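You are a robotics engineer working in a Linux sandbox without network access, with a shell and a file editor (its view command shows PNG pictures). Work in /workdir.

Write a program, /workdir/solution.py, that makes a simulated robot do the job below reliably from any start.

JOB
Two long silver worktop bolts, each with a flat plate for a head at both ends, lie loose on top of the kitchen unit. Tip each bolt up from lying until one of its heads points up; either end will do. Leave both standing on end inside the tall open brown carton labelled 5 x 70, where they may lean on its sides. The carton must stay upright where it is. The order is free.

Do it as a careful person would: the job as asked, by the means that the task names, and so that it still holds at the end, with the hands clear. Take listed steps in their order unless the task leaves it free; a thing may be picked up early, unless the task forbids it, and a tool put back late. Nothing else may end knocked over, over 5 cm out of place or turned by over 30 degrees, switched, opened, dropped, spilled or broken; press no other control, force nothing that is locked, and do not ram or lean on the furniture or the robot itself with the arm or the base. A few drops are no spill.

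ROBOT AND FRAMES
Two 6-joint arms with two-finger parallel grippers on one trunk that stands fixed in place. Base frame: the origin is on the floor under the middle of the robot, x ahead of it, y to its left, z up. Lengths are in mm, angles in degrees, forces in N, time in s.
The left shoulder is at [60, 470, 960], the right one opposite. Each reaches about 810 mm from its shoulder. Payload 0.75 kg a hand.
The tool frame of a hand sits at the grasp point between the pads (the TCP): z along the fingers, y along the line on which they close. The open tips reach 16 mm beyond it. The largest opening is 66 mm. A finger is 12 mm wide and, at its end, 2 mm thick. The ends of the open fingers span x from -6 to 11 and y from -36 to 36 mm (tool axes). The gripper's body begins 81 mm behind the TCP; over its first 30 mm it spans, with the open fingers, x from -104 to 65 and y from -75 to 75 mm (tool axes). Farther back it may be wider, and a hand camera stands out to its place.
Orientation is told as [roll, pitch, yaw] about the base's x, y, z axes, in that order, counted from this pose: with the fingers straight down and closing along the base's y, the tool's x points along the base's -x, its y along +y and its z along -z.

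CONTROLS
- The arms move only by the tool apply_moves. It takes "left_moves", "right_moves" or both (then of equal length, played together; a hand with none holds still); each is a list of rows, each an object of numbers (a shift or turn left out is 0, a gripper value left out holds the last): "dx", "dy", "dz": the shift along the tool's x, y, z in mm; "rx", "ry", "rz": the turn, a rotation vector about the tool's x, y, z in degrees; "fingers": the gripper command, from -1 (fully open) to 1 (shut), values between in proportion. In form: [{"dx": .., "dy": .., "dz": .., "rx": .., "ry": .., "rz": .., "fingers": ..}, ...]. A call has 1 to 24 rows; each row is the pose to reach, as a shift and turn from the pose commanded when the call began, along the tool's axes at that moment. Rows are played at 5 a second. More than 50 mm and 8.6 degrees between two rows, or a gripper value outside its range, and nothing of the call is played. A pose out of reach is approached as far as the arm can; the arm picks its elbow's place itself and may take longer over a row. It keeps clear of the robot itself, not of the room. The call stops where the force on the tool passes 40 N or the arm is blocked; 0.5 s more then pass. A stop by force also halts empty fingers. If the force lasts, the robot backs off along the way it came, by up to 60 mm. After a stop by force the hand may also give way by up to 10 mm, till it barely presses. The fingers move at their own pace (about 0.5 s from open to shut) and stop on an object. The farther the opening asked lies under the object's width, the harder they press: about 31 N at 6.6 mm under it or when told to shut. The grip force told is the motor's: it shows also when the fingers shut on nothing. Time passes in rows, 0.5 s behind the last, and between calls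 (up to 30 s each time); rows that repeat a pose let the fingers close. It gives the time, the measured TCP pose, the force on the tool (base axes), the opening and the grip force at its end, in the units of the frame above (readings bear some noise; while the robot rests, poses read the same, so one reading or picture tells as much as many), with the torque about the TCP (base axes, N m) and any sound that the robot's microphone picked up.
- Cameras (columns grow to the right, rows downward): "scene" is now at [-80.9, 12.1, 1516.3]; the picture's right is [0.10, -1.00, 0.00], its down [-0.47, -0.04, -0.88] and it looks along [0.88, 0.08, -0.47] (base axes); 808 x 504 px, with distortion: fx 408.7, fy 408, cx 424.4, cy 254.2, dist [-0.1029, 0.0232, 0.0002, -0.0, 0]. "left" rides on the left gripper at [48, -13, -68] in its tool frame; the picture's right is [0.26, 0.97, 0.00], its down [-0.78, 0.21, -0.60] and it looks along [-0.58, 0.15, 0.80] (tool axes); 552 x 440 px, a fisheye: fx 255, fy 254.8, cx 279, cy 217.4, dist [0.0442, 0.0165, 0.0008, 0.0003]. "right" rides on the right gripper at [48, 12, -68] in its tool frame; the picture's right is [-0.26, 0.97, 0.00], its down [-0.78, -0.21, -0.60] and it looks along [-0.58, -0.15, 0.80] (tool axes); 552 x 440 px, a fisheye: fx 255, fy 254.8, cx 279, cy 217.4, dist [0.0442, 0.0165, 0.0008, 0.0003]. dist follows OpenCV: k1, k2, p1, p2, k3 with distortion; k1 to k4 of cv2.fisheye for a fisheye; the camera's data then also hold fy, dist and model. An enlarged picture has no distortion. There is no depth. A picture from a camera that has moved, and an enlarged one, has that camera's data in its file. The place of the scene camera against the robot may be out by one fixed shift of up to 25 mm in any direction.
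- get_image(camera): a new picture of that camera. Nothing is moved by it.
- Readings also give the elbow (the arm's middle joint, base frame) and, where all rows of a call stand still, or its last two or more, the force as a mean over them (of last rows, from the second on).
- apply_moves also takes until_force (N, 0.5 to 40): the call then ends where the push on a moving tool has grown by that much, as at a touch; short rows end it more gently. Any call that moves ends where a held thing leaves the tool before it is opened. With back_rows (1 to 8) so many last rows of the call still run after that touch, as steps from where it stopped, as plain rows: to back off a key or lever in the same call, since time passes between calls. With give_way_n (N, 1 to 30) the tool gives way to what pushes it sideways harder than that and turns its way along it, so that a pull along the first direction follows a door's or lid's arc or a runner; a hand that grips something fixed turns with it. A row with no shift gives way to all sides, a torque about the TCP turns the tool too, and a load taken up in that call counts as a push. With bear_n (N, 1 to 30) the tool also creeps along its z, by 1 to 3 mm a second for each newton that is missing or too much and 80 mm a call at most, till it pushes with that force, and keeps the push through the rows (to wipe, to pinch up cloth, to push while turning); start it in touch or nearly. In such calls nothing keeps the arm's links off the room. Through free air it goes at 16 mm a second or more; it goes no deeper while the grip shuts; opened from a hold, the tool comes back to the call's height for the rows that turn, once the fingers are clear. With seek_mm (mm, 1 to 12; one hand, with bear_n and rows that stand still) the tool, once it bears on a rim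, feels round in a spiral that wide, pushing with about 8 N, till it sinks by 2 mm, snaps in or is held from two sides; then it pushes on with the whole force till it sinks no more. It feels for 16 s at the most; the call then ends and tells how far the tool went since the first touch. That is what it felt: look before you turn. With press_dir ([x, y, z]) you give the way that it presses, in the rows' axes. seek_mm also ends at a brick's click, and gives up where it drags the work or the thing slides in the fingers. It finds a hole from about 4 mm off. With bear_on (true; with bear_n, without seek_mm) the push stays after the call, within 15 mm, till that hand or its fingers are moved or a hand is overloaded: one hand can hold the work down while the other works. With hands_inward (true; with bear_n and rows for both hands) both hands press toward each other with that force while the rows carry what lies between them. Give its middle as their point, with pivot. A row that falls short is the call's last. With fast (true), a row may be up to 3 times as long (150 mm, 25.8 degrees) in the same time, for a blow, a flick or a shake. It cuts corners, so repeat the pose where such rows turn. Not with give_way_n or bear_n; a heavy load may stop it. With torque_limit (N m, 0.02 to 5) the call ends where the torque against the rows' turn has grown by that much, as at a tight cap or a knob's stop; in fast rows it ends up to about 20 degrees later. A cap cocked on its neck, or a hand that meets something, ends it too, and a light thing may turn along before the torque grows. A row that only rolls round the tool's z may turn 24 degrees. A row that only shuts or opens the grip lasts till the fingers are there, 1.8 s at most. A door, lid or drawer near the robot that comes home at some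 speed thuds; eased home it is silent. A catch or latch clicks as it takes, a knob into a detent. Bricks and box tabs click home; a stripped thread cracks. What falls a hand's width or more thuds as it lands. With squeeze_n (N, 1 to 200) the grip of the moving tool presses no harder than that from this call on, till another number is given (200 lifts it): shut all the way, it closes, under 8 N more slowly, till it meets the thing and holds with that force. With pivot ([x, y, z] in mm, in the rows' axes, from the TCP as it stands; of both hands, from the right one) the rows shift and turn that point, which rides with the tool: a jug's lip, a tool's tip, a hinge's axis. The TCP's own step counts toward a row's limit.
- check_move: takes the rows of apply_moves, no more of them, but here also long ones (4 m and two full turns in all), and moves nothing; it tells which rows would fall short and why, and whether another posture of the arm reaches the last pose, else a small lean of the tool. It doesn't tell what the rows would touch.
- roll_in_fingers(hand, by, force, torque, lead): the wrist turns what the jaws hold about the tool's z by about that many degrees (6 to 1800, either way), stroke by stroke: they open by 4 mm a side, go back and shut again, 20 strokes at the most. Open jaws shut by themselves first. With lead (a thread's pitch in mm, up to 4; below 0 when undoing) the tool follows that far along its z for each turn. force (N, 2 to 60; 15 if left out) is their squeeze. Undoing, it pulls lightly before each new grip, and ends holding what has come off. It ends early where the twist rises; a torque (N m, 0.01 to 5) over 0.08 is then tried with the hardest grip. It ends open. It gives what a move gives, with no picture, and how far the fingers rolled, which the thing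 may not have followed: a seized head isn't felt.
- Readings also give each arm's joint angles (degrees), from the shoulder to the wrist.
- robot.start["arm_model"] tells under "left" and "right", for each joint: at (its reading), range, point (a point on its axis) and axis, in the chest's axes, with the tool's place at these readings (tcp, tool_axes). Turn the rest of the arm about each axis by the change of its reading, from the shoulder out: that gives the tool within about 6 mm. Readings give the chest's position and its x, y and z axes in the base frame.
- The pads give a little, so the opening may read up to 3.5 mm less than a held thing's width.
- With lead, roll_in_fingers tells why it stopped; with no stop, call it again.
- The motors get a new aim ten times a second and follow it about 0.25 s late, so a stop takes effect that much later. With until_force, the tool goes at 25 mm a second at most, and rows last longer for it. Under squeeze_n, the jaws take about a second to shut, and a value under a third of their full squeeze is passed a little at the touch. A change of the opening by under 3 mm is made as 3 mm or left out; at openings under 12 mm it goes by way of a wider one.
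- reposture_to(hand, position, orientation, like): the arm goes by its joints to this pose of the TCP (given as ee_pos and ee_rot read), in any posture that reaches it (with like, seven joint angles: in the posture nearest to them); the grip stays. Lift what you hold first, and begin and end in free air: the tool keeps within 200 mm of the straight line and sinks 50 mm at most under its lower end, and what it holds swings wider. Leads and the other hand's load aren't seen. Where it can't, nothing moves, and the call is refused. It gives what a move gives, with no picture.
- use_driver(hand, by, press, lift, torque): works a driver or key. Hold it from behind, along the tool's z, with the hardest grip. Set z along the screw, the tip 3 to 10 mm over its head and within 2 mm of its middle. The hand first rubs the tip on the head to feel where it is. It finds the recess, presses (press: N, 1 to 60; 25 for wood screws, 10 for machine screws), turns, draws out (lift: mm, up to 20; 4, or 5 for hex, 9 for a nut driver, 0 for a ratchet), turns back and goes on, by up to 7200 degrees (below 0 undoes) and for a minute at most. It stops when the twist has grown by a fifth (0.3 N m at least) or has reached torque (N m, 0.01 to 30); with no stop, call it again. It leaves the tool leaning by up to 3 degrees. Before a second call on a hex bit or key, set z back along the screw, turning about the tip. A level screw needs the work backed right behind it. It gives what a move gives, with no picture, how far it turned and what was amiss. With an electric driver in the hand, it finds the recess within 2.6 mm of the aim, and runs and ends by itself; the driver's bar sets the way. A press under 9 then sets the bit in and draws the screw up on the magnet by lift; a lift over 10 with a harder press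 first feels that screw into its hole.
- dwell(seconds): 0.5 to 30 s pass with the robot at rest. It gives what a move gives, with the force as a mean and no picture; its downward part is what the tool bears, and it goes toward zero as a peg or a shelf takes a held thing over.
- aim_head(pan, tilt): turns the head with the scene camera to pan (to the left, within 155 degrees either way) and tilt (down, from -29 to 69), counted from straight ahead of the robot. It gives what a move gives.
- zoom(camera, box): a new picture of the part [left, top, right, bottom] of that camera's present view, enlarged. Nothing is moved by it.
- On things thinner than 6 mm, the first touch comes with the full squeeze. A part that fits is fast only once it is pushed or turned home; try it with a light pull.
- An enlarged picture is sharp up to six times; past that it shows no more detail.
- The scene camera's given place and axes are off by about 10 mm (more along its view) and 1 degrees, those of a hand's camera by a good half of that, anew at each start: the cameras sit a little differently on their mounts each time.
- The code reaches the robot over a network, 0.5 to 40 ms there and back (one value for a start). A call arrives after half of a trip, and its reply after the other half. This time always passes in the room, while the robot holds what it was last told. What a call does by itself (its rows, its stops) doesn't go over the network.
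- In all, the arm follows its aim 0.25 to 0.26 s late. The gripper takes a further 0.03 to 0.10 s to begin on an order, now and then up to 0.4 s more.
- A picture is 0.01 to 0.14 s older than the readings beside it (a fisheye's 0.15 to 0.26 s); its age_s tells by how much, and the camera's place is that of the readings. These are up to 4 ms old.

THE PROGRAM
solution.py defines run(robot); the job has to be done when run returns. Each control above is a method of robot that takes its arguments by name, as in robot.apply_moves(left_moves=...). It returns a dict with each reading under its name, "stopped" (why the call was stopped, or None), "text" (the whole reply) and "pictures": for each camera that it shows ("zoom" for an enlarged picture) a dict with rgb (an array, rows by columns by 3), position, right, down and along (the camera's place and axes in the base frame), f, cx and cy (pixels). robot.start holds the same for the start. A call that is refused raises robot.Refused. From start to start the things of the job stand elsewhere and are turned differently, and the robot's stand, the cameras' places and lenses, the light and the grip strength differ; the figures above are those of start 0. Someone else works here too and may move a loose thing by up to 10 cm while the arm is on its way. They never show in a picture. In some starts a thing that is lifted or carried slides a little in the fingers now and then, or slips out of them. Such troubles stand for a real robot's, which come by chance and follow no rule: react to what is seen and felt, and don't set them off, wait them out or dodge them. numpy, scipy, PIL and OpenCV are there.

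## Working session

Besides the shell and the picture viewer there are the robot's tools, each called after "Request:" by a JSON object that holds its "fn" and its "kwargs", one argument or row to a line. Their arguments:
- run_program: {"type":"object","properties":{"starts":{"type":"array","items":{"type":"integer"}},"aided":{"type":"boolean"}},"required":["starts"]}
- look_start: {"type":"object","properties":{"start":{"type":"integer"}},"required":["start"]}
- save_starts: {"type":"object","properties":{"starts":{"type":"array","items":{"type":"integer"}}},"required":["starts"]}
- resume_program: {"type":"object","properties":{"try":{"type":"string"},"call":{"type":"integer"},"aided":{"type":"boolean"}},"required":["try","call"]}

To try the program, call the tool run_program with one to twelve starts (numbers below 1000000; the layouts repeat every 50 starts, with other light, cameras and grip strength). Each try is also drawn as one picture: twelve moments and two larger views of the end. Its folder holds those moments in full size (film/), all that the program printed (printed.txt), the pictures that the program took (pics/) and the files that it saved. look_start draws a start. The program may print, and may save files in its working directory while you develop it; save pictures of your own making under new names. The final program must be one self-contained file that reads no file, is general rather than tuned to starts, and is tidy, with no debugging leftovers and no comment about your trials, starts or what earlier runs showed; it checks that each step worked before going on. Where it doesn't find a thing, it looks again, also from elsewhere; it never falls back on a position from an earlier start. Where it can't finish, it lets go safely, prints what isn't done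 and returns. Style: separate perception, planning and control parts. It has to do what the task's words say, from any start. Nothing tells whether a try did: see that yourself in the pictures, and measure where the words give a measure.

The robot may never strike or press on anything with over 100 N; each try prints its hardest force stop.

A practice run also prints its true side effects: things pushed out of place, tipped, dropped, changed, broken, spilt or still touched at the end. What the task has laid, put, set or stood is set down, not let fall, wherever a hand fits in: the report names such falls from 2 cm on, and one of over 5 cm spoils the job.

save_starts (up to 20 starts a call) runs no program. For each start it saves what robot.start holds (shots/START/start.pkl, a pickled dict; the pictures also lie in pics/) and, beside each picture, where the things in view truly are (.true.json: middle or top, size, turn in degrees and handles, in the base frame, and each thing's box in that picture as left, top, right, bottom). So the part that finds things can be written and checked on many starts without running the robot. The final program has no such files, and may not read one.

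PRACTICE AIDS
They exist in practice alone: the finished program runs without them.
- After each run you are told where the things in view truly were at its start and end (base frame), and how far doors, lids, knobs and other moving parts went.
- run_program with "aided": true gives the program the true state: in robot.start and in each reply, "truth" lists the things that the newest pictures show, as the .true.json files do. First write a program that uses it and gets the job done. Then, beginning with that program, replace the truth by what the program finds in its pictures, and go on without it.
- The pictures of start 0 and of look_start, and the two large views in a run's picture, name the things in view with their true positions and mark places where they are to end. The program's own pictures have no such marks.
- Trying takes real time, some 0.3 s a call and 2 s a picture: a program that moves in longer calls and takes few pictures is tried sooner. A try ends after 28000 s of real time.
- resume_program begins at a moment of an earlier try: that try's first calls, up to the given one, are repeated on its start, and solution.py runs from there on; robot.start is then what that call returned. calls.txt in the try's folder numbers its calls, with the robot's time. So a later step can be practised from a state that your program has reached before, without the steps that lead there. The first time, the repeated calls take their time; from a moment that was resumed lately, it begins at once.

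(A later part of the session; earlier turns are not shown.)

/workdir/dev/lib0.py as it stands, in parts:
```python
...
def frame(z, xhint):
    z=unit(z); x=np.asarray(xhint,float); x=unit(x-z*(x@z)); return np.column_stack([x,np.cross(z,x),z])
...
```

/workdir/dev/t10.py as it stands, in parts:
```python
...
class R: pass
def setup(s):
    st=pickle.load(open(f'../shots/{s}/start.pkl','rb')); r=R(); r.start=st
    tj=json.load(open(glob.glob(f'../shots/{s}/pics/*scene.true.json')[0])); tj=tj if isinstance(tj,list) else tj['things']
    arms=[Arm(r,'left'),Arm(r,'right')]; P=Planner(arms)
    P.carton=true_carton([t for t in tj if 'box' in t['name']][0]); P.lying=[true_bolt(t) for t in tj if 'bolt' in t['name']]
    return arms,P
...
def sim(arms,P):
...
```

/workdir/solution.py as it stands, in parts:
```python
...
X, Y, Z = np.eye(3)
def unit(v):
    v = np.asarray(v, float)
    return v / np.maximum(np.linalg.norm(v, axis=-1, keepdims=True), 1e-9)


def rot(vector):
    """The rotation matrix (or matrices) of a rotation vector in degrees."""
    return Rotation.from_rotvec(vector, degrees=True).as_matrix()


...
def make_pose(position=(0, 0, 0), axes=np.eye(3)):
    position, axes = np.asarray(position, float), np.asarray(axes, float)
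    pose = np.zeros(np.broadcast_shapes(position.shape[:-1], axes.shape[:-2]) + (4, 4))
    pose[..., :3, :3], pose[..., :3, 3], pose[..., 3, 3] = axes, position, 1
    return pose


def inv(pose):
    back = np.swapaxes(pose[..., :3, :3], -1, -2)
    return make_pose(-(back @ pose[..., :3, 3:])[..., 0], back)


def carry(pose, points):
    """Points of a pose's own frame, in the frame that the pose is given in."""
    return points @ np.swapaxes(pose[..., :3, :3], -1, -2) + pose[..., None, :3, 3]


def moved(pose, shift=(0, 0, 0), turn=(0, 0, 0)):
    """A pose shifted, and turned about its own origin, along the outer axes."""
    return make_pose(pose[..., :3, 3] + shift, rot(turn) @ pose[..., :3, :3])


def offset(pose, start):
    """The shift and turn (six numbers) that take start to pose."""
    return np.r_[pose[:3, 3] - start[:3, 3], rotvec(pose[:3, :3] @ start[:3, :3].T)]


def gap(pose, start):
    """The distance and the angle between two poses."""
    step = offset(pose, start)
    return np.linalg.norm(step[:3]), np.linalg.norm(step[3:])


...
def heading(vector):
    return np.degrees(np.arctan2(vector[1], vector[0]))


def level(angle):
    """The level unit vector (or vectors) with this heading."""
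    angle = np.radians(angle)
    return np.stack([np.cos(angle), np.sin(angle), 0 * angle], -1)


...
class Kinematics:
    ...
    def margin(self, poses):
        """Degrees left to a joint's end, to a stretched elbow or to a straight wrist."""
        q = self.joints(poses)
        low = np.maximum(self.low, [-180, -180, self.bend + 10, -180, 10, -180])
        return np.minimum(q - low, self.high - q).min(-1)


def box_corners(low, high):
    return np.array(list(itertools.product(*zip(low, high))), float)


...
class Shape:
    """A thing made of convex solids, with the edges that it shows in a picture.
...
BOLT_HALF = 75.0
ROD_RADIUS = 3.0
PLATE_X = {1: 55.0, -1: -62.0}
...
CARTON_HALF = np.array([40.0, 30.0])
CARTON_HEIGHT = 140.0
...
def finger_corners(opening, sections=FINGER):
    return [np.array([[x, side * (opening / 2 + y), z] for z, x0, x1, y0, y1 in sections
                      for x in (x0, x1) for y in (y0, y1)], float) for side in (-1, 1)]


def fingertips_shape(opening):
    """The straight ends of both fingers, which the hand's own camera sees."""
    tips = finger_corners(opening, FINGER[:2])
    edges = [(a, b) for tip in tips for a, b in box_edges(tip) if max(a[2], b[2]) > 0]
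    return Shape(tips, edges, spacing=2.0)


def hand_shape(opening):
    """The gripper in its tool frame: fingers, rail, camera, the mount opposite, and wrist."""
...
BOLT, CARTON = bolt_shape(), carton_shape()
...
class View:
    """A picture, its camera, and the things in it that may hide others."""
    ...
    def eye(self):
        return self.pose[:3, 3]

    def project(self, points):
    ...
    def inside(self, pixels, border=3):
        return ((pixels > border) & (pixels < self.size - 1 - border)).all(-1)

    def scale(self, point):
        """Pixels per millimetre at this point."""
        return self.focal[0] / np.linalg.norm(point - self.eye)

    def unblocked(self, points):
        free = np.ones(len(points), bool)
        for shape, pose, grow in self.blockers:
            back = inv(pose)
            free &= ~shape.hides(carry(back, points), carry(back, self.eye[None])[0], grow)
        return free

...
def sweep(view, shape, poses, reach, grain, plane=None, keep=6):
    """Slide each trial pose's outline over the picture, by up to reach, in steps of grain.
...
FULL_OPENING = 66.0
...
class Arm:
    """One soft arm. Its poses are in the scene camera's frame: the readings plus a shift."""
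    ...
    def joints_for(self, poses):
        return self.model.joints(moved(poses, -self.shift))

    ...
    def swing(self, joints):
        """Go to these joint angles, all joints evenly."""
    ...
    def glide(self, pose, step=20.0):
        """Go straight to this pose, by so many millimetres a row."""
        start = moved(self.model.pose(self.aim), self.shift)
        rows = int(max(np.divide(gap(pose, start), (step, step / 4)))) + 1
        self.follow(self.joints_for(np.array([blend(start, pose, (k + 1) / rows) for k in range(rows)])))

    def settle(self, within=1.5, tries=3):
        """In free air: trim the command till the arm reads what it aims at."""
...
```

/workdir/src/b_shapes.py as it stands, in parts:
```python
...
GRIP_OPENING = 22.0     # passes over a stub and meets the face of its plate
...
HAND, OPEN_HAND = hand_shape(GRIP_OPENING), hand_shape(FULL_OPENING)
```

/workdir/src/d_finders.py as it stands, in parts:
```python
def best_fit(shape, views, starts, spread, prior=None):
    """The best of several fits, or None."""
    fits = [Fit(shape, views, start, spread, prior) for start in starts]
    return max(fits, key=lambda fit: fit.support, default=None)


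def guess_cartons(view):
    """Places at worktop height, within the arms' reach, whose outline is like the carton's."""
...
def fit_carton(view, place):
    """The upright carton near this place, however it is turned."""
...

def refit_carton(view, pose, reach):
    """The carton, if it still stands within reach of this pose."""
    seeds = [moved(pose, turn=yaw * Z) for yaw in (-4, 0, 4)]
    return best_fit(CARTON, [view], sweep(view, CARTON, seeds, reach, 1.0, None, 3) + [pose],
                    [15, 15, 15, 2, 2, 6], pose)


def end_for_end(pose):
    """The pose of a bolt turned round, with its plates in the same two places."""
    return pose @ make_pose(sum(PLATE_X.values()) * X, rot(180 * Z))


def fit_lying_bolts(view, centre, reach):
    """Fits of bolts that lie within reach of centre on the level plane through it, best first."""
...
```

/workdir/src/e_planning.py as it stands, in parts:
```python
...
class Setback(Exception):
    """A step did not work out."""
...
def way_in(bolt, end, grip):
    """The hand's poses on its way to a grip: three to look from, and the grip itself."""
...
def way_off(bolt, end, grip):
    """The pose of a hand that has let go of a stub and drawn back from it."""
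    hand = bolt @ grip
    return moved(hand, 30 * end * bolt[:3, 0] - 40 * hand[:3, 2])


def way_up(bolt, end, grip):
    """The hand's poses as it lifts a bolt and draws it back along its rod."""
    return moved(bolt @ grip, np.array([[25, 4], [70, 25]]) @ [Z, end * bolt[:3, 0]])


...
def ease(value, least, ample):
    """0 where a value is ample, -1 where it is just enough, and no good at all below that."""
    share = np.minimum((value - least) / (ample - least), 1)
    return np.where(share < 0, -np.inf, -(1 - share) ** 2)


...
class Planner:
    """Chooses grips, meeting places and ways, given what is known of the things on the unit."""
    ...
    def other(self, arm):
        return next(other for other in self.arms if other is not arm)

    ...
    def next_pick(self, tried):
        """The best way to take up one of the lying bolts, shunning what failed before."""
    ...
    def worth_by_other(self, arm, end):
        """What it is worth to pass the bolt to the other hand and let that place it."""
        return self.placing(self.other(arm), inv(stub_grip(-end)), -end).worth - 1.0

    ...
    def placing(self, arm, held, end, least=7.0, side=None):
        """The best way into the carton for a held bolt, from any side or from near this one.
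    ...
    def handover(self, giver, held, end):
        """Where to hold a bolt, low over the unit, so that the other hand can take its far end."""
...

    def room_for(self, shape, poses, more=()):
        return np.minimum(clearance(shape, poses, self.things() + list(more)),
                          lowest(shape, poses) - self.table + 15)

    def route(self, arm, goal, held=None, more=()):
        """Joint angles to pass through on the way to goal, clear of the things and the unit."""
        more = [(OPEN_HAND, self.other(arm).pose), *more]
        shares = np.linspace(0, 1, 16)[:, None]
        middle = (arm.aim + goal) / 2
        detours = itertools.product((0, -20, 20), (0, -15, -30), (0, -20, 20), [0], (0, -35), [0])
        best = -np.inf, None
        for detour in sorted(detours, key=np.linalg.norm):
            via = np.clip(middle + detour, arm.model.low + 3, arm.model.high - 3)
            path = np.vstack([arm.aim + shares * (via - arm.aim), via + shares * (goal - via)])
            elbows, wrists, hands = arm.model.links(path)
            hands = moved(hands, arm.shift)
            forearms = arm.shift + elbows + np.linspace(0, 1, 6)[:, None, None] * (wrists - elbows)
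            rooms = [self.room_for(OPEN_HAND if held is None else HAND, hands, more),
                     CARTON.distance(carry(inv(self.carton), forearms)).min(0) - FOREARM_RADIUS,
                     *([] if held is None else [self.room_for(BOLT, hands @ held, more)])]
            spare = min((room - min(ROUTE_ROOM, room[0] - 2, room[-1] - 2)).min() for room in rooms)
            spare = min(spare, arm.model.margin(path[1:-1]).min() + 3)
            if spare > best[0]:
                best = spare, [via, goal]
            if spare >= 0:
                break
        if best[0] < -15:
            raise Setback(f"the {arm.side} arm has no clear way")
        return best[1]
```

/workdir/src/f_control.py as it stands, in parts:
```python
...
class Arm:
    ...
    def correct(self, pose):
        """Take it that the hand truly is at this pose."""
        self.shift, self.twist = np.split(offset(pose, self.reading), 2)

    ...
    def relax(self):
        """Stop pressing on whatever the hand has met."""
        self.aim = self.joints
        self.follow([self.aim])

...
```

```bash
cd /workdir; python - <<'EOF'
p='src/d_finders.py'; s=open(p).read()
s=s.replace('''def refit_carton(view, pose, reach):
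    """The carton, if it still stands within reach of this pose."""
    seeds = [moved(pose, turn=yaw * Z) for yaw in (-4, 0, 4)]
    return best_fit(CARTON, [view], sweep(view, CARTON, seeds, reach, 1.0, None, 3) + [pose],
                    [15, 15, 15, 2, 2, 6], pose)
''','''def refit(shape, views, pose, shift, turn, pivot=np.zeros(3)):
    """A thing that is within about this shift and turn of a pose. The last view is searched."""
    view, spot = views[-1], make_pose(carry(pose, pivot[None])[0])
    sight = unit(spot[:3, 3] - view.eye)
    turns = np.array(list(itertools.product((0, -0.7, 0.7), repeat=3))) * turn
    if turn > 5:
        turns = np.vstack([turns, turns[1:] / 2])
    depths = np.arange(-(shift // 10), shift // 10 + 1) * 10 * shift / max(shift, 10)
    seeds = [moved(spot, depth * sight, vector) @ inv(spot) @ pose
             for vector in turns for depth in depths]
    starts = sweep(view, shape, seeds, shift + 4, max(0.5, 1.6 / view.scale(spot[:3, 3])), None, 8)
    return best_fit(shape, views, starts + [pose], [shift / 2] * 3 + [turn / 2] * 3, pose)
''')
s+='''

def fit_camera_mount(view):
    """Where a hand's camera truly sits in the tool frame, from its view of the open fingers."""
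    tips = fingertips_shape(FULL_OPENING)
    seeds = [make_pose(depth * view.pose[:3, 2]) for depth in range(-12, 13, 3)]
    fit = best_fit(tips, [view], sweep(view, tips, seeds, 14, 0.5, None, 4),
                   [5, 5, 5, 0.5, 0.5, 0.5], np.eye(4))
    return inv(fit.pose) @ view.pose


def fit_held_bolt(views, held, end):
    """A bolt between the fingers (tool frame), where it may have slid and swung."""
    pinch = make_pose(held[:3, 3] + end * (abs(PLATE_X[end]) + 6) * held[:3, 0])
    seeds = [moved(pinch, turn=swing * Y) @ inv(pinch) @ held for swing in range(-60, 61, 6)]
    starts = sweep(views[-1], BOLT, seeds, 10, 0.5, Y, 8)
    return best_fit(BOLT, views, starts + [held], [30, 2, 30, 4, 25, 4])
'''
open(p,'w').write(s)

p='src/e_planning.py'; s=open(p).read()
a=s.index("        shares = np.linspace(0, 1, 16)[:, None]\n        middle"); b=s.index("            elbows, wrists, hands")
s=s[:a]+'''        detours = itertools.product((0, -20, 20), (0, -15, -30, -45), (0, -20, 20), [0], (0, -35), [0])
        best = -np.inf, None
        for detour in sorted(detours, key=np.linalg.norm):
            stations = arm.aim + np.outer([0, 0.2, 0.8, 1], goal - arm.aim)
            stations[1:3] = np.clip(stations[1:3] + detour, arm.model.low + 3, arm.model.high - 3)
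            path = np.vstack([np.linspace(a, b, 14) for a, b in zip(stations, stations[1:])])
'''+s[b:]
s=s.replace("best = spare, [via, goal]","best = spare, stations[1:]")
s=s.replace('''    def room_for(self''','''    def lookout(self, arm, lens):
        """The pose from which a hand's camera (a view in the tool frame) best sees into the carton."""
        mouth = carry(self.carton, CARTON_HEIGHT * Z[None])[0]
        toward = heading(arm.model.shoulder - mouth)
        axes = Rotation.from_euler("ZYZ", list(itertools.product(
            toward + np.arange(150, 211, 30), (110, 130, 150), range(-150, 151, 30))), True).as_matrix()
        sights = np.array([unit(level(side) * slope + Z) for slope in (0.15, 0.4, 0.8)
                           for side in range(0, 360, 30)])
        eyes = np.vstack([mouth + far * sights for far in (160, 210, 260)])
        poses = make_pose(eyes[:, None] - axes @ lens.eye, axes).reshape(-1, 4, 4)
        joints = arm.joints_for(poses)
        rim = carry(self.carton, box_corners([*-CARTON_HALF, 100], [*CARTON_HALF, CARTON_HEIGHT]))
        local = carry(inv(poses), rim)
        hidden = ~lens.unblocked(local.reshape(-1, 3)).reshape(-1, len(rim))
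        seen = (lens.inside(lens.project(local), 35) & ~hidden).mean(1)
        eyes = np.repeat(carry(inv(self.carton), eyes) - CARTON_HEIGHT * Z, len(axes), 0)
        worth = (ease(arm.model.margin(joints), 5, 15) + ease(seen, 0.7, 1)
                 - np.hypot(eyes[:, 0], eyes[:, 1] + 20) / eyes[:, 2] - eyes[:, 2] / 400
                 - 0.5 * (eyes[:, 1] > 0.12 * eyes[:, 2]) - np.abs(joints - arm.aim).max(1) / 600)
        order = np.argsort(-worth)[:200]
        worth = worth[order] + ease(self.room_for(OPEN_HAND, poses[order]), 25, 45)
        return worth.max(), poses[order[worth.argmax()]]

    def room_for(self''')
open(p,'w').write(s)
EOF
cat > src/d_sight.py <<'EOF'


SURE = 0.45             # the share of a thing's outline that must show for it to count as seen
HEAD_TILT = 36.0
STEREO_PAN = 40.0       # the head's camera sits off its axis, so panning gives a second standpoint


class Cameras:
    """Takes pictures and finds things in them.

    All places are told as the scene camera sees them with the head turned to the carton.
    """

    def __init__(self, robot, arms):
        self.robot, self.arms = robot, arms
        self.pan, self.turned, self.wide = 0.0, None, {}
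        self.lenses, self.mounts = {}, {}
        for arm in arms:
            lens = View(robot.start["pictures"][arm.side])
            lens.pose = self.mounts[arm] = inv(arm.reading) @ lens.pose
            lens.pose = fit_camera_mount(lens)
            lens.blockers = [(Shape(finger_corners(FULL_OPENING)), np.eye(4), 1.0)]
            self.lenses[arm] = lens

    def zoom(self, camera, wide, points, border):
        pixels, pad = wide.project(points), border * wide.scale(points.mean(0))
        box = np.r_[np.clip(pixels.min(0) - pad, 0, wide.size - 40),
                    np.clip(pixels.max(0) + pad, 40, wide.size)]
        return View(self.robot.zoom(camera=camera, box=[int(v) for v in box])["pictures"]["zoom"])

    def scene(self, aside=0.0, points=None, border=25.0):
        """The scene camera's whole view, or the part round some points, with the head turned aside."""
        pan = self.pan + aside
        reply = (self.robot.dwell(seconds=0.5) if pan == self.turned
                 else self.robot.aim_head(pan=pan, tilt=HEAD_TILT))
        self.turned = pan
        for arm in self.arms:
            arm.note(reply)
        if points is None or pan not in self.wide:
            self.wide[pan] = View(self.robot.get_image(camera="scene")["pictures"]["scene"])
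        view = self.wide[pan] if points is None else self.zoom("scene", self.wide[pan], points, border)
        view.blockers = [(hand_shape(arm.opening), arm.pose, 1.0) for arm in self.arms]
        return view

    def hand(self, arm, points, border):
        """A hand camera's whole view and the part round some points, all in the tool frame."""
        lens = self.lenses[arm]
        views = [View(self.robot.get_image(camera=arm.side)["pictures"][arm.side]),
                 self.zoom(arm.side, lens, points, border)]
        arm.reading = views[0].pose @ inv(self.mounts[arm])
        fix = lens.pose @ inv(views[0].pose)
        for view in views:
            view.pose = fix @ view.pose
            view.blockers = [(Shape(finger_corners(arm.opening)), np.eye(4), 1.0)]
        return views

    def carton_near(self, pose, aside=0.0):
        """The carton's pose, if it stands near this one, however turned; else None."""
        for border in (70, 25):
            view = self.scene(aside, carry(pose, CARTON.corners), border)
            fit = fit_carton(view, pose[:3, 3])
            fit = fit and refit(CARTON, [view], fit.pose, 12, 3)
            note("carton", fit, [view], CARTON) #DBG
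            if not fit or fit.score < SURE:
                return None
            pose = fit.pose
        return make_pose(pose[:3, 3], rot(heading(pose[:3, 0]) * Z)) if fit.score > 0.62 else None

    def find_carton(self, last):
        """Look for the carton where it last was, then all over from several standpoints."""
        if last is not None:
            view = self.scene(0, carry(last, CARTON.corners), 40)
            fit = refit(CARTON, [view], last, 20, 4)
            note("carton again", fit, [view], CARTON) #DBG
            if fit.score > 0.62:
                return make_pose(fit.pose[:3, 3], rot(heading(fit.pose[:3, 0]) * Z))
        for aside in (0, -30, 30):
            for guess in guess_cartons(self.scene(aside))[:3]:
                if last is None:
                    self.pan = round(heading(guess[:3, 3] - self.wide[self.turned].eye))
                pose = self.carton_near(guess)
                if pose is not None:
                    return pose
        raise Setback("the carton is not to be seen")

    def register(self, view, carton, reach=12):
        """What puts a view's camera where it sees the carton at its known pose."""
        fit = refit(CARTON, [view], carton, reach, 2.5, 100 * Z)
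        note("register", fit, [view], CARTON) #DBG
        if fit.score < SURE:
            raise Setback("the carton is not where it was")
        return carton @ inv(fit.pose)

    def lying_bolt_at(self, pose, carton, aside=0.0, fix=np.eye(4)):
        """The pose of a lying bolt, if a close look shows it at about this one; else None."""
        view = self.scene(aside, carry(inv(fix) @ pose, BOLT.corners))
        view.pose = fix @ view.pose
        view.blockers.append((CARTON, carton, 2.0))
        starts = [start for seed in (pose, end_for_end(pose))
                  for start in [seed] + sweep(view, BOLT, [moved(seed, turn=yaw * Z) for yaw in (-2, 0, 2)], 6, 0.6, Z, 2)]
        fit = best_fit(BOLT, [view], starts, [8, 8, 2, 1, 1, 4])
        note("lying", fit, [view], BOLT) #DBG
        if fit.score < SURE + 0.05 or fit.count < 80:
            return None
        roll = 90 * round(np.degrees(np.arctan2(fit.pose[2, 1], fit.pose[2, 2])) / 90)
        return make_pose(fit.pose[:3, 3], rot(heading(fit.pose[:3, 0]) * Z) @ rot(roll * X))

    def find_lying_bolts(self, carton, wanted):
        """Search the unit's top on both sides of the carton, if need be from other standpoints."""
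        found = []
        for aside in (0, -STEREO_PAN, STEREO_PAN):
            fix = self.register(self.scene(aside, carry(carton, CARTON.corners)), carton) if aside else np.eye(4)
            for along in (200, -200, 0, 440, -440):
                if len(found) >= wanted:
                    return found
                centre = carton[:3, 3] + along * Y
                view = self.scene(aside, centre + box_corners([-150, -200, 0], [150, 200, 0]), 10)
                view.pose = fix @ view.pose
                view.blockers.append((CARTON, carton, 2.0))
                looked = list(found)
                for fit in fit_lying_bolts(view, centre, 140)[:4]:
                    if fit.score > CHANCE + 0.05 and all(gap(fit.pose, pose)[0] > 18 for pose in looked):
                        looked.append(fit.pose)
                        pose = self.lying_bolt_at(fit.pose, carton, aside, fix)
                        if pose is not None:
                            found.append(pose)
                            break
        return found

    def bolt_before_hand(self, arm, bolt, end, shift, turn, others=()):
        """Put the arm's pose right by where its camera sees a bolt that it is about to take."""
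        expected = inv(arm.pose) @ bolt
        span = np.outer([end, -end if shift > 10 else -0.1 * end], BOLT_HALF * X)
        views = self.hand(arm, carry(expected, span), 18 + shift)
        expected = inv(arm.pose) @ bolt
        for view in views:
            view.blockers += [(shape, inv(arm.pose) @ pose, 2.0) for shape, pose in others]
        fit = refit(BOLT, views, expected, shift, turn, PLATE_X[end] * X)
        note("before hand", fit, views, BOLT, expected) #DBG
        if fit.score < SURE - 0.05:
            raise Setback("the bolt is not where it was")
        arm.correct(bolt @ inv(fit.pose))

    def bolt_in_hand(self, arm, held, end, others=()):
        """The pose of the held bolt in the tool frame."""
        views = self.hand(arm, carry(held, np.outer([end, 0], BOLT_HALF * X)), 22)
        for view in views:
            view.blockers += [(shape, inv(arm.pose) @ pose, 2.0) for shape, pose in others]
        fit = fit_held_bolt(views, held, end)
        note("in hand", fit, views, BOLT, held) #DBG
        if fit.score < SURE - 0.1:
            raise Setback("the bolt is not to be seen in the hand")
        return fit.pose

    def bolt_over_carton(self, bolt, end, carton, shift, turn):
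        """The pose of a held bolt against the carton, seen from three standpoints."""
        points = np.vstack([carry(bolt, BOLT.corners), carry(carton, CARTON.corners)])
        views = []
        for aside in (-STEREO_PAN, STEREO_PAN, 0):
            view = self.scene(aside, points, 12 + shift)
            view.pose = self.register(view, carton) @ view.pose
            view.blockers.append((CARTON, carton, 1.0))
            views.append(view)
        fit = refit(BOLT, views, bolt, shift, turn, PLATE_X[end] * X)
        note("stereo", fit, views, BOLT, bolt) #DBG
        return fit

    def bolts_in_carton(self, arm, carton, known):
        """The bolts that stand in the carton, as a hand's camera sees them from above."""
        expected = inv(arm.pose) @ carton
        views = self.hand(arm, carry(expected, box_corners([*-CARTON_HALF, 60], [*CARTON_HALF, 150])), 30)
        fit = refit(CARTON, views, expected, 25, 7, CARTON_HEIGHT * Z)
        note("peek", fit, views, CARTON, expected) #DBG
        return known
EOF
cat > src/h_job.py <<'EOF'


# ======================================================================================
# The job
# ======================================================================================

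BOLTS = 2
MOST_STEPS = 24
PRESS = 2.5             # how far below the expected touch the fingertips are aimed

Hold = namedtuple("Hold", "arm end held")


class Job:
    """Fetches the bolts one by one, checks every step, and starts afresh after a setback."""

    def __init__(self, robot):
        self.arms = [Arm(robot, "left"), Arm(robot, "right")]
        self.cameras = Cameras(robot, self.arms)
        self.planner = Planner(self.arms)
        self.hold = None
        self.ways_out = {}
        self.failed_grips = []

    def run(self):
        for _ in range(MOST_STEPS):
            try:
                self.back_out()
                if self.hold:
                    self.deliver()
                    continue
                self.survey()
                if len(self.planner.standing) == BOLTS:
                    return
                self.fetch()
            except Setback as setback:
                print(f"Setback: {setback}.")
                SETBACKS.append(setback) #DBG
                if len(SETBACKS) > 5: return #DBG

    def back_out(self):
        """Leave any tight place the way that was noted for it, and see what is still held."""
        if self.hold and not self.pinches(self.hold.arm):
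            print("The bolt has slipped out of the fingers.")
            self.hold = None
        while self.ways_out:
            arm, poses = self.ways_out.popitem()
            if not (self.hold and self.hold.arm is arm) and arm.opening < GRIP_OPENING - 4:
                arm.grip(GRIP_OPENING)
            arm.glide(*poses)

    @staticmethod
    def pinches(arm):
        return arm.fingers > 0.9 and ROD_RADIUS < arm.opening < 3 * ROD_RADIUS

    def travel(self, arm, pose=None, more=()):
        """Swing an arm to a pose, or home."""
        held = self.hold.held if self.hold and self.hold.arm is arm else None
        arm.twist = np.zeros(3)
        goal = arm.home if pose is None else arm.joints_for(pose)
        if np.abs(goal - arm.aim).max() > 1:
            arm.swing(self.planner.route(arm, goal, held, more))

    def survey(self):
        planner = self.planner
        for arm in self.arms:
            self.travel(arm)
        before, planner.carton = planner.carton, self.cameras.find_carton(planner.carton)
        planner.standing = [planner.carton @ inv(before) @ pose for pose in planner.standing]
        planner.lying = self.cameras.find_lying_bolts(planner.carton, BOLTS - len(planner.standing))

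    def fetch(self):
        """Take a lying bolt by a stub and lift it."""
        planner = self.planner
        pick = planner.next_pick(self.failed_grips)
        if pick is None:
            raise Setback("no bolt lies within reach")
        _, arm, bolt, end, grip = pick
        print("pick", arm.side, end, round(pick.worth, 2)) #DBG
        self.failed_grips.append(bolt @ grip)
        self.approach(arm, bolt, end, grip, 45 if not arm.shift.any() else 22)
        if self.cameras.lying_bolt_at(bolt, planner.carton) is None:
            arm.shift = planner.other(arm).shift.copy()
            raise Setback("the bolt has been moved")
        if not planner.other(arm).shift.any():
            planner.other(arm).shift = arm.shift.copy()
        self.pinch(arm, bolt, end, grip, PRESS)
        planner.lying = [pose for pose in planner.lying if pose is not bolt]
        self.hold = Hold(arm, end, inv(arm.pose) @ bolt)
        self.ways_out.pop(arm)
        arm.glide(*way_up(bolt, end, grip), step=10)
        self.hold = self.hold._replace(held=self.cameras.bolt_in_hand(arm, self.hold.held, end))
        print("held", offset(inv(self.hold.held), grip).round(1)) #DBG
        self.failed_grips.pop()

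    def approach(self, arm, bolt, end, grip, doubt, others=()):
        """Bring a hand to where it sees the whole bolt, and put its pose right by that."""
        arm.fingers = 1 - 2 * GRIP_OPENING / FULL_OPENING
        self.travel(arm, way_in(bolt, end, grip)[0], [(BOLT, bolt)])
        self.cameras.bolt_before_hand(arm, bolt, end, doubt, 8, others)

    def pinch(self, arm, bolt, end, grip, press, others=()):
        """Close in on a stub, looking again at each step, and shut the fingers on it."""
        def look():
            self.cameras.bolt_before_hand(arm, bolt, end, 6, 3, others)

        far, near, close, there = way_in(bolt, end, grip)
        up = unit(np.cross(bolt[:3, 0], np.cross(-there[:3, 2], bolt[:3, 0])))
        outward = end * bolt[:3, 0]
        self.ways_out[arm] = [near, far]
        arm.glide(near)
        look()
        target = moved(there, -press * up)
        for _ in range(4):
            arm.glide(close, step=10)
            arm.settle()
            look()
            arm.glide(target, step=6)
            arm.relax() if press else arm.settle(1.0)
            look()
            miss = arm.pose[:3, 3] - there[:3, 3]
            print("pinch miss: out, up, aside", np.round([miss @ outward, miss @ up, miss @ there[:3, 1]], 1)) #DBG
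            if miss @ outward < 2.5 and miss @ up < 2.5 and abs(miss @ there[:3, 1]) < 3.5:
                arm.grip(0)
                print("opening", arm.opening) #DBG
                if self.pinches(arm):
                    return
                arm.grip(GRIP_OPENING)
                miss = -4 * outward
            target = moved(target, -0.6 * miss)
        raise Setback("the fingers did not get hold of the stub")

    def deliver(self):
        arm, end, held = self.hold
        plan = self.planner.placing(arm, held, end)
        print("deliver", arm.side, round(plan.worth, 2), round(self.planner.worth_by_other(arm, end), 2)) #DBG
        if plan.worth < self.planner.worth_by_other(arm, end):
            self.hand_over()
        elif plan.worth > -np.inf:
            self.place(plan)
        else:
            raise Setback("neither hand reaches into the carton")

    def hand_over(self):
        """Pass the bolt to the other hand, which takes the stub at its free end."""
        giver, end, held = self.hold
        taker = self.planner.other(giver)
        self.travel(taker)
        worth, bolt, grip = self.planner.handover(giver, held, end)
        if worth == -np.inf:
            raise Setback("the hands find no place to meet")
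        self.travel(giver, bolt @ inv(held))
        giver.settle()
        self.check_hold()
        bolt = giver.pose @ held
        others = [(hand_shape(giver.opening), giver.pose)]
        self.approach(taker, bolt, -end, grip, 25, others)
        self.pinch(taker, bolt, -end, grip, 0, others)
        self.hold = Hold(taker, -end, inv(taker.pose) @ bolt)
        self.ways_out = {giver: [way_off(bolt, end, inv(held))]}
        self.back_out()
        self.travel(giver, None, [(BOLT, bolt)])
        self.hold = self.hold._replace(held=self.cameras.bolt_in_hand(taker, self.hold.held, -end))
        print("held", offset(inv(self.hold.held), grip).round(1)) #DBG

    def check_hold(self):
        """See that the bolt still sits in the fingers as it did."""
        arm, end, held = self.hold
        seen = self.cameras.bolt_in_hand(arm, held, end, [(CARTON, self.planner.carton)])
        plate = make_pose(PLATE_X[end] * X)
        if np.greater(gap(seen @ plate, held @ plate), (4, 7)).any():
            self.hold = self.hold._replace(held=seen)
            raise Setback("the bolt has slid in the fingers")

    def gauge(self, shift, turn):
        """Put the arm's pose right by where the head sees its bolt against the carton."""
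        arm, end, held = self.hold
        self.check_hold()
        fit = self.cameras.bolt_over_carton(arm.pose @ held, end, self.planner.carton, shift, turn)
        if fit.score < SURE - 0.1:
            raise Setback("the held bolt is not to be seen from the head")
        arm.correct(fit.pose @ inv(held))
        truth_check(self, fit.pose) #DBG

    def foot_miss(self, pose):
        arm, end, held = self.hold
        foot = held @ np.r_[-end * BOLT_HALF * X, 1]
        return ((arm.pose - pose) @ foot)[:3]

    def place(self, plan):
        """Lower the held bolt into the carton, stand it on the floor and let go."""
        arm, end, held = self.hold
        planner = self.planner
        self.travel(planner.other(arm))
        self.travel(arm, plan.beside)
        self.gauge(25, 8)
        plan = planner.placing(arm, held, end, 1, plan.side)
        if plan.worth == -np.inf:
            raise Setback("the carton is out of reach after all")
        arm.glide(plan.beside)
        self.ways_out[arm] = [plan.beside]
        for _ in range(4):
            arm.glide(plan.above)
            arm.settle()
            self.gauge(8, 2)
            print("above miss", self.foot_miss(plan.above).round(1)) #DBG
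            if np.linalg.norm(self.foot_miss(plan.above)[:2]) < 3:
                break
        self.ways_out[arm] = [plan.inside[0], plan.above, plan.beside]
        arm.glide(*plan.inside, step=7)
        self.gauge(8, 2)
        print("inside miss", self.foot_miss(plan.inside[-1]).round(1)) #DBG
        self.ways_out[arm].insert(0, plan.inside[1])
        arm.glide(*plan.down, step=8)
        self.gauge(6, 1)
        print("down miss", self.foot_miss(plan.down[-1]).round(1)) #DBG
        planner.standing.append(arm.pose @ held)
        self.hold = None
        self.ways_out[arm] = [plan.away]
        arm.relax()
        self.back_out()
        self.look_inside()

    def look_inside(self):
        planner = self.planner
        views = {arm: planner.lookout(arm, self.cameras.lenses[arm]) for arm in self.arms}
        arm = max(views, key=lambda arm: views[arm][0])
        print("lookout", arm.side, round(views[arm][0], 2)) #DBG
        self.travel(planner.other(arm))
        arm.fingers = -1.0
        self.travel(arm, views[arm][1])
        planner.standing = self.cameras.bolts_in_carton(arm, planner.carton, planner.standing)


def run(robot):
    robot = Spy(robot) #DBG
    try: #DBG
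     Job(robot).run() #DBG
    finally: #DBG
     dump(robot) #DBG
EOF
cat > dev/debug.py <<'EOF'

import pickle, time
np.set_printoptions(precision=1,suppress=True,linewidth=170)
LOG=[]; NOTES=[]; SETBACKS=[]; STATE={}
class Spy:
    def __init__(s,robot): s.r=robot; s.start=robot.start; s.Refused=robot.Refused; STATE['n']=0; STATE['truth']=robot.start.get('truth'); STATE['spy']=s; STATE['clock']=0
    def __getattr__(s,name):
        def call(**kw):
            r=getattr(s.r,name)(**kw); STATE['n']+=1
            if r.get('truth'): STATE['truth']=r['truth']
            if 'clock' in r: STATE['clock']=r['clock']
            return r
        return call
def pack(v): return dict(jpg=cv2.imencode('.png',v.rgb)[1],pose=v.pose.copy(),focal=v.focal,centre=v.centre,lens=v.lens,fisheye=v.fisheye,blockers=[(sh.solids,p,g) for sh,p,g in v.blockers])
def note(tag,fit,views,shape,prior=None):
    print(f"#{len(NOTES)} c{STATE['n']} t{STATE['clock']:.0f} {tag}",'none' if not fit else f'{fit.score:.2f} n{fit.count}',offset(fit.pose,prior) if fit and prior is not None else '')
    NOTES.append(dict(tag=tag,pose=fit and fit.pose,score=fit and fit.score,prior=prior,views=[pack(v) for v in views],shape='BOLT' if shape is BOLT else 'CARTON',truth=STATE['truth']))
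def truth_check(job,pose):
    th=STATE['truth']
    if not th: return
    c=[t for t in th if 'box' in t['name']]; bs=[t for t in th if 'bolt' in t['name']]
    if not c or not bs: return
    c=c[0]; R=rot(c['yaw']*Z); C=make_pose(np.array([*c['centre'][:2],945.])-4*R[:,1],R); P=C@inv(job.planner.carton)@pose
    b=min(bs,key=lambda t:np.linalg.norm(t['centre']-P[:3,3]))
    print('   vs truth: centre',P[:3,3]-b['centre'],'tilt',round(np.degrees(np.arcsin(abs(P[2,0]))),1),b['tilt'])
def dump(robot): pickle.dump(dict(notes=NOTES,log=LOG,truth=robot.start.get('truth')),open('data.pkl','wb'))
EOF
cat > build.sh <<'EOF'
#!/bin/sh
# debug build (default) or final build
cd /workdir
if [ "$1" = final ]; then cat src/*.py | grep -v '#DBG$' > solution.py; else cat src/*.py dev/debug.py > solution.py; fi
python -m py_compile solution.py && rm -rf __pycache__
EOF
chmod +x build.sh; ./build.sh; ls src
cd dev; cat > t11.py <<'EOF'
from t10 import *
for s in (1,3,10):
    arms,P=setup(s); C=Cameras(arms[0].robot,arms)
    for A in arms:
        t0=time.time(); w,pose=P.lookout(A,C.lenses[A]); print(s,A.side,w,(inv(P.carton)@pose@C.lenses[A].pose)[:3,3],A.joints_for(pose),time.time()-t0)
print(sim(*setup(10)))
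EOF
python t11.py
```

```text
a_geometry.py
b_shapes.py
c_vision.py
d_finders.py
d_sight.py
e_planning.py
f_control.py
h_job.py
1 left -1.3379821620287882 [-126.72  -33.95  303.98] [-51.9   21.78  61.66 -54.89  47.26 -90.14] 0.10456204414367676
1 right -0.6734523738399408 [ -6.14 -22.93 298.23] [  53.08    1.29   73.71   -4.76   75.38 -140.77] 0.07624530792236328
3 left -0.6152316752254896 [ -3.71 -23.44 298.23] [ -45.4    16.43   52.21   -3.88   81.6  -112.77] 0.07277250289916992
3 right -1.3328866619478013 [ 24.27  29.97 397.12] [ 59.77  21.29  45.94  -1.16  42.78 151.14] 0.07521247863769531
10 left -0.9870718479157136 [-30.23   7.54 347.68] [ -57.54   18.51   49.7     2.3    61.84 -152.79] 0.07183623313903809
10 right -0.8921827336384667 [-57.12 -16.38 288.56] [48.74 13.19 63.5   6.71 53.71 81.46] 0.06743693351745605
['r+1 -0.35 (2.1s)[-8, -10, 6, 4] lean25 own -0.35 oth -inf foot[15, -3, 5] slant0 room12[-5, 5, 0, 10][13, 8, -1, -20]', 'l-1 -1.41 (0.7s)[7, -10, 6, 4] lean25 own -inf oth -1.41 HAND -0.60 [-45.0, -150.0, 90.0] roll52 (0.2s)[0, -37, 5, 6][-15, 4, -9, 19][-47, 0, -6, -10] foot[-17, 4, 11] slant0 room11[-3, -3, 11, -4][13, 4, 5, -24]']
```

```bash
cd /workdir; ./build.sh; wc -l solution.py
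```

```text
1405 solution.py
```

Request:
{"fn": "run_program", "kwargs": {
  "starts": [4,2],
  "aided": true
}}

```text
start 4: the program ran to its end; ended at 270 s after 218 calls; force stops 0; side effects: worktop bolt is still touched; picture: runs/010_start4/film.png
truly, at the start (base frame, mm): worktop bolt middle [404.0, -184.0, 953.0], turned 104.0 degrees; open box of five by seventy screws middle [434.0, -32.0, 1047.0], turned -69.0 degrees; worktop bolt middle [386.0, 159.0, 954.0], turned 90.0 degrees; brass screw middle [420.0, -331.0, 949.0], turned -90.0 degrees; hob unit top drawer middle [517.0, 642.0, 817.0], slid to 0.0 (shut 0.0, open 400.0)
truly, at the end (base frame, mm): worktop bolt middle [415.0, -19.0, 1021.0], turned 3.0 degrees; open box of five by seventy screws middle [434.0, -32.0, 1047.0], turned -70.0 degrees; worktop bolt middle [386.0, 159.0, 954.0], turned 90.0 degrees; hob unit top drawer middle [517.0, 642.0, 817.0], slid to 0.0 (shut 0.0, open 400.0)
truly, parts that move: hob unit top drawer slides from 0 (shut) to 400 (open) mm: 0 at the start, 0 to 0 on the way, 0 at the end; east base cupboard right door turns from 0 (shut) to 100 (open) degrees: 0 at the start, 0 to 0 on the way, 0 at the end
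 is not to be seen in the hand.
deliver right -0.06 -1.45
#50 c143 t176 in hand 0.73 n139 [ 0.5  0.1 -0.4  1.7 -0.1  0.8]
#51 c145 t178 register 0.85 n214 
#52 c147 t181 register 0.83 n232 
#53 c149 t183 register 0.82 n232 
#54 c149 t183 stereo 0.78 n321 [-1.4  5.7  2.6  4.1 -0.1 -5.3]
   vs truth: centre [ 2.7 -0.8  0.2] tilt 86.2 92
#55 c153 t188 in hand 0.69 n140 [-0.1  0.   0.9  3.5  0.2  1.8]
#56 c155 t190 register 0.88 n224 
#57 c157 t192 register 0.85 n232 
#58 c159 t194 register 0.87 n232 
#59 c159 t194 stereo 0.60 n307 [-1.7 -0.6  2.   0.2  0.1 -1.2]
   vs truth: centre [ 0.9 -0.8  0.2] tilt 89.8 91
above miss [-0.4 -0.1  1.2]
#60 c162 t199 in hand 0.71 n142 [-1.3 -0.1  3.4  1.8  0.1  0.9]
#61 c164 t201 register 0.86 n176 
#62 c166 t203 register 0.84 n215 
#63 c168 t205 register 0.87 n204 
#64 c168 t205 stereo 0.68 n115 [-1.8  0.4  1.7 -0.   0.  -0.1]
   vs truth: centre [ 1.5 -0.4  0. ] tilt 89.5 90
inside miss [ 3.  -0.6 -4. ]
#65 c171 t210 in hand 0.25 n4 [ 0.1 -0.  -0.1 -0.  -0.1  0. ]
Setback: the bolt is not to be seen in the hand.
deliver right -0.06 -1.45
#66 c175 t217 in hand 0.72 n146 [2.2 0.  1.3 2.3 1.8 1.2]
#67 c177 t219 register 0.85 n215 
#68 c179 t222 register 0.82 n232 
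#69 c181 t224 register 0.82 n232 
#70 c181 t224 stereo 0.58 n320 [-1.4  5.7  2.7  4.6  2.8 -3.5]
   vs truth: centre [ 1.5 -1.1  1.9] tilt 84.8 91
#71 c185 t230 in hand 0.50 n141 [4.8 0.2 3.5 0.2 1.2 0.2]
Setback: the bolt has slid in the fingers.
deliver right -0.0 -1.45
#72 c189 t234 in hand 0.72 n146 [-2.3 -0.2 -2.5 -0.9  2.2 -0.3]
#73 c191 t237 register 0.85 n215 
#74 c193 t239 register 0.82 n232 
#75 c195 t241 register 0.83 n232 
#76 c195 t241 stereo 0.60 n323 [-6.5  5.4  5.8  4.5 -0.3 -6.2]
   vs truth: centre [ 1.  -1.1  0.8] tilt 85.5 93
#77 c200 t248 in hand 0.70 n146 [-2.  -0.1 -3.5  0.9  2.   0.5]
#78 c202 t250 register 0.88 n229 
#79 c204 t253 register 0.85 n232 
#80 c206 t255 register 0.87 n232 
#81 c206 t255 stereo 0.58 n319 [-0.2 -0.1  1.9  0.2 -0.2 -0.9]
   vs truth: centre [ 1.2 -0.1 -0. ] tilt 89.9 91
above miss [ 2.1 -0.7  1. ]
#82 c209 t258 in hand 0.67 n146 [-2.3 -0.1 -2.6 -0.7  2.2 -0.2]
#83 c211 t261 register 0.86 n176 
#84 c213 t263 register 0.84 n215 
#85 c215 t265 register 0.87 n204 
#86 c215 t265 stereo 0.68 n117 [-3.3  0.9  1.6 -0.2  0.1 -0.2]
   vs truth: centre [ 1.4 -0.5 -0.1] tilt 89.4 90
inside miss [ 1.8  1.2 -5.1]
#87 c218 t270 in hand 0.27 n43 [-10.8   0.2 -73.8  -0.1  39.2  -0.1]
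Setback: the bolt is not to be seen in the hand.

start 2: the program ran to its end; ended at 264 s after 214 calls; force stops 0; side effects: worktop bolt is still touched; picture: runs/010_start2/film.png
truly, at the start (base frame, mm): worktop bolt middle [390.0, -356.0, 953.0], turned 86.0 degrees; open box of five by seventy screws middle [375.0, -191.0, 1048.0], turned -65.0 degrees; worktop bolt middle [358.0, 7.0, 953.0], turned 83.0 degrees; brass screw middle [370.0, -521.0, 949.0], turned -90.0 degrees; hob unit top drawer middle [467.0, 642.0, 817.0], slid to 0.0 (shut 0.0, open 400.0)
truly, at the end (base frame, mm): worktop bolt middle [391.0, -206.0, 1022.0], turned -142.0 degrees; open box of five by seventy screws middle [375.0, -191.0, 1048.0], turned -65.0 degrees; worktop bolt middle [355.0, 245.0, 1054.0], turned -42.0 degrees
truly, parts that move: hob unit top drawer slides from 0 (shut) to 400 (open) mm: 0 at the start, 0 to 0 on the way, 0 at the end; east base cupboard right door turns from 0 (shut) to 100 (open) degrees: 0 at the start, 0 to 0 on the way, 0 at the end; east base cupboard left door turns from 0 (shut) to 100 (open) degrees: 0 at the start, 0 to 0 on the way, 0 at the end
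sured one
Setback: the left arm stopped short: stopped in row 6 (left hand): the held thing left the tool; the commanded pose is now the measured one.
The bolt has slipped out of the fingers.
#50 c140 t171 carton again 0.85 n232 
#51 c144 t174 lying 0.73 n179 
pick left 1 -0.89
#52 c147 t180 before hand 0.68 n252 [-2.1  0.5 -0.8 -1.3  0.4  0.6]
#53 c149 t181 lying 0.70 n180 
#54 c152 t184 before hand 0.67 n223 [ 1.   1.6 -0.4  0.5  0.2  0.2]
#55 c158 t190 before hand 0.70 n213 [ 0.4  0.8  0.2  0.1  0.4 -0.1]
#56 c162 t193 before hand 0.68 n208 [ 3.   0.1  2.3 -0.1 -0.6  0. ]
pinch miss: out, up, aside [0.9 0.  1.4]
opening 5.0
9, 371.0, 1231.0]
right_ee_pos: [300.1, -468.9, 1160.7]
right_ee_rot: [0.6, -0.8, -0.2]
right_ft_force: [0.8, -0.3, -0.2]
right_wrist_torque: [0.0, -0.01, 0.03]
right_grip_width: 65.7
right_grip_force: 0.0
right_joint angles: [-0.2, -20.0, 0.0, 90.9, 0.6, 108.2, 0.2]
right_elbow: [14.1, -470.1, 1262.1]
left joints allow a turn about the tool's z of: [290.0, -50.0]
chest position: [-0.1, -0.1, 960.2]
chest axes: [[1.0, 0.0, 0.0], [0.0, 1.0, 0.0], [0.0, 0.0, 1.0]]
head pan, tilt: [-21.9, 36.1]
stopped in row 11 (left hand): the held thing left the tool; the commanded pose is now the measured one
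Setback: the left arm stopped short: stopped in row 11 (left hand): the held thing left the tool; the commanded pose is now the measured one.
The bolt has slipped out of the fingers.
#57 c167 t204 carton again 0.86 n232 
#58 c171 t207 lying 0.72 n171 
pick left 1 -1.1
#59 c174 t212 before hand 0.50 n188 [ 1.   0.6  5.3 -0.8 -3.4  1.2]
#60 c176 t214 lying 0.68 n172 
#61 c179 t217 before hand 0.42 n244 [-6.6  2.  -4.9  0.7  1.3  0.4]
#62 c183 t220 before hand 0.58 n217 [-3.4 -1.4 -3.9  0.3  0.2 -0. ]
#63 c187 t224 before hand 0.61 n208 [-0.4 -0.1 -0.5  0.6  0.2  0.4]
pinch miss: out, up, aside [-3.   1.2  0.4]
opening 15.0
#64 c192 t229 before hand 0.56 n217 [ 0.3 -0.4  0.2 -0.4  0.2 -0.3]
#65 c196 t232 before hand 0.64 n216 [ 1.2 -0.4 -2.7  0.1  1.4 -0.1]
pinch miss: out, up, aside [ 0.5  0.6 -0.4]
opening 5.1
#66 c200 t237 in hand 0.43 n218 [-41.   -0.2  35.5   1.  -41.4  -0.6]
held [  6.7   2.7   1.4  -6.2  -1.2 -40.1]
deliver left -inf -1.12
#67 c206 t248 in hand 0.71 n70 [-59.4  -0.2  16.1  -1.8 -49.    1.2]
Setback: the bolt has slid in the fingers.
deliver left -inf -1.12
#68 c210 t253 in hand 0.61 n70 [ 1.  -0.1 -2.4  0.  -0.1 -0.7]
#69 c214 t264 before hand 0.22 n296 [19.6  9.3  0.8  3.4 -0.8 -2.5]
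Setback: the bolt is not where it was.
```

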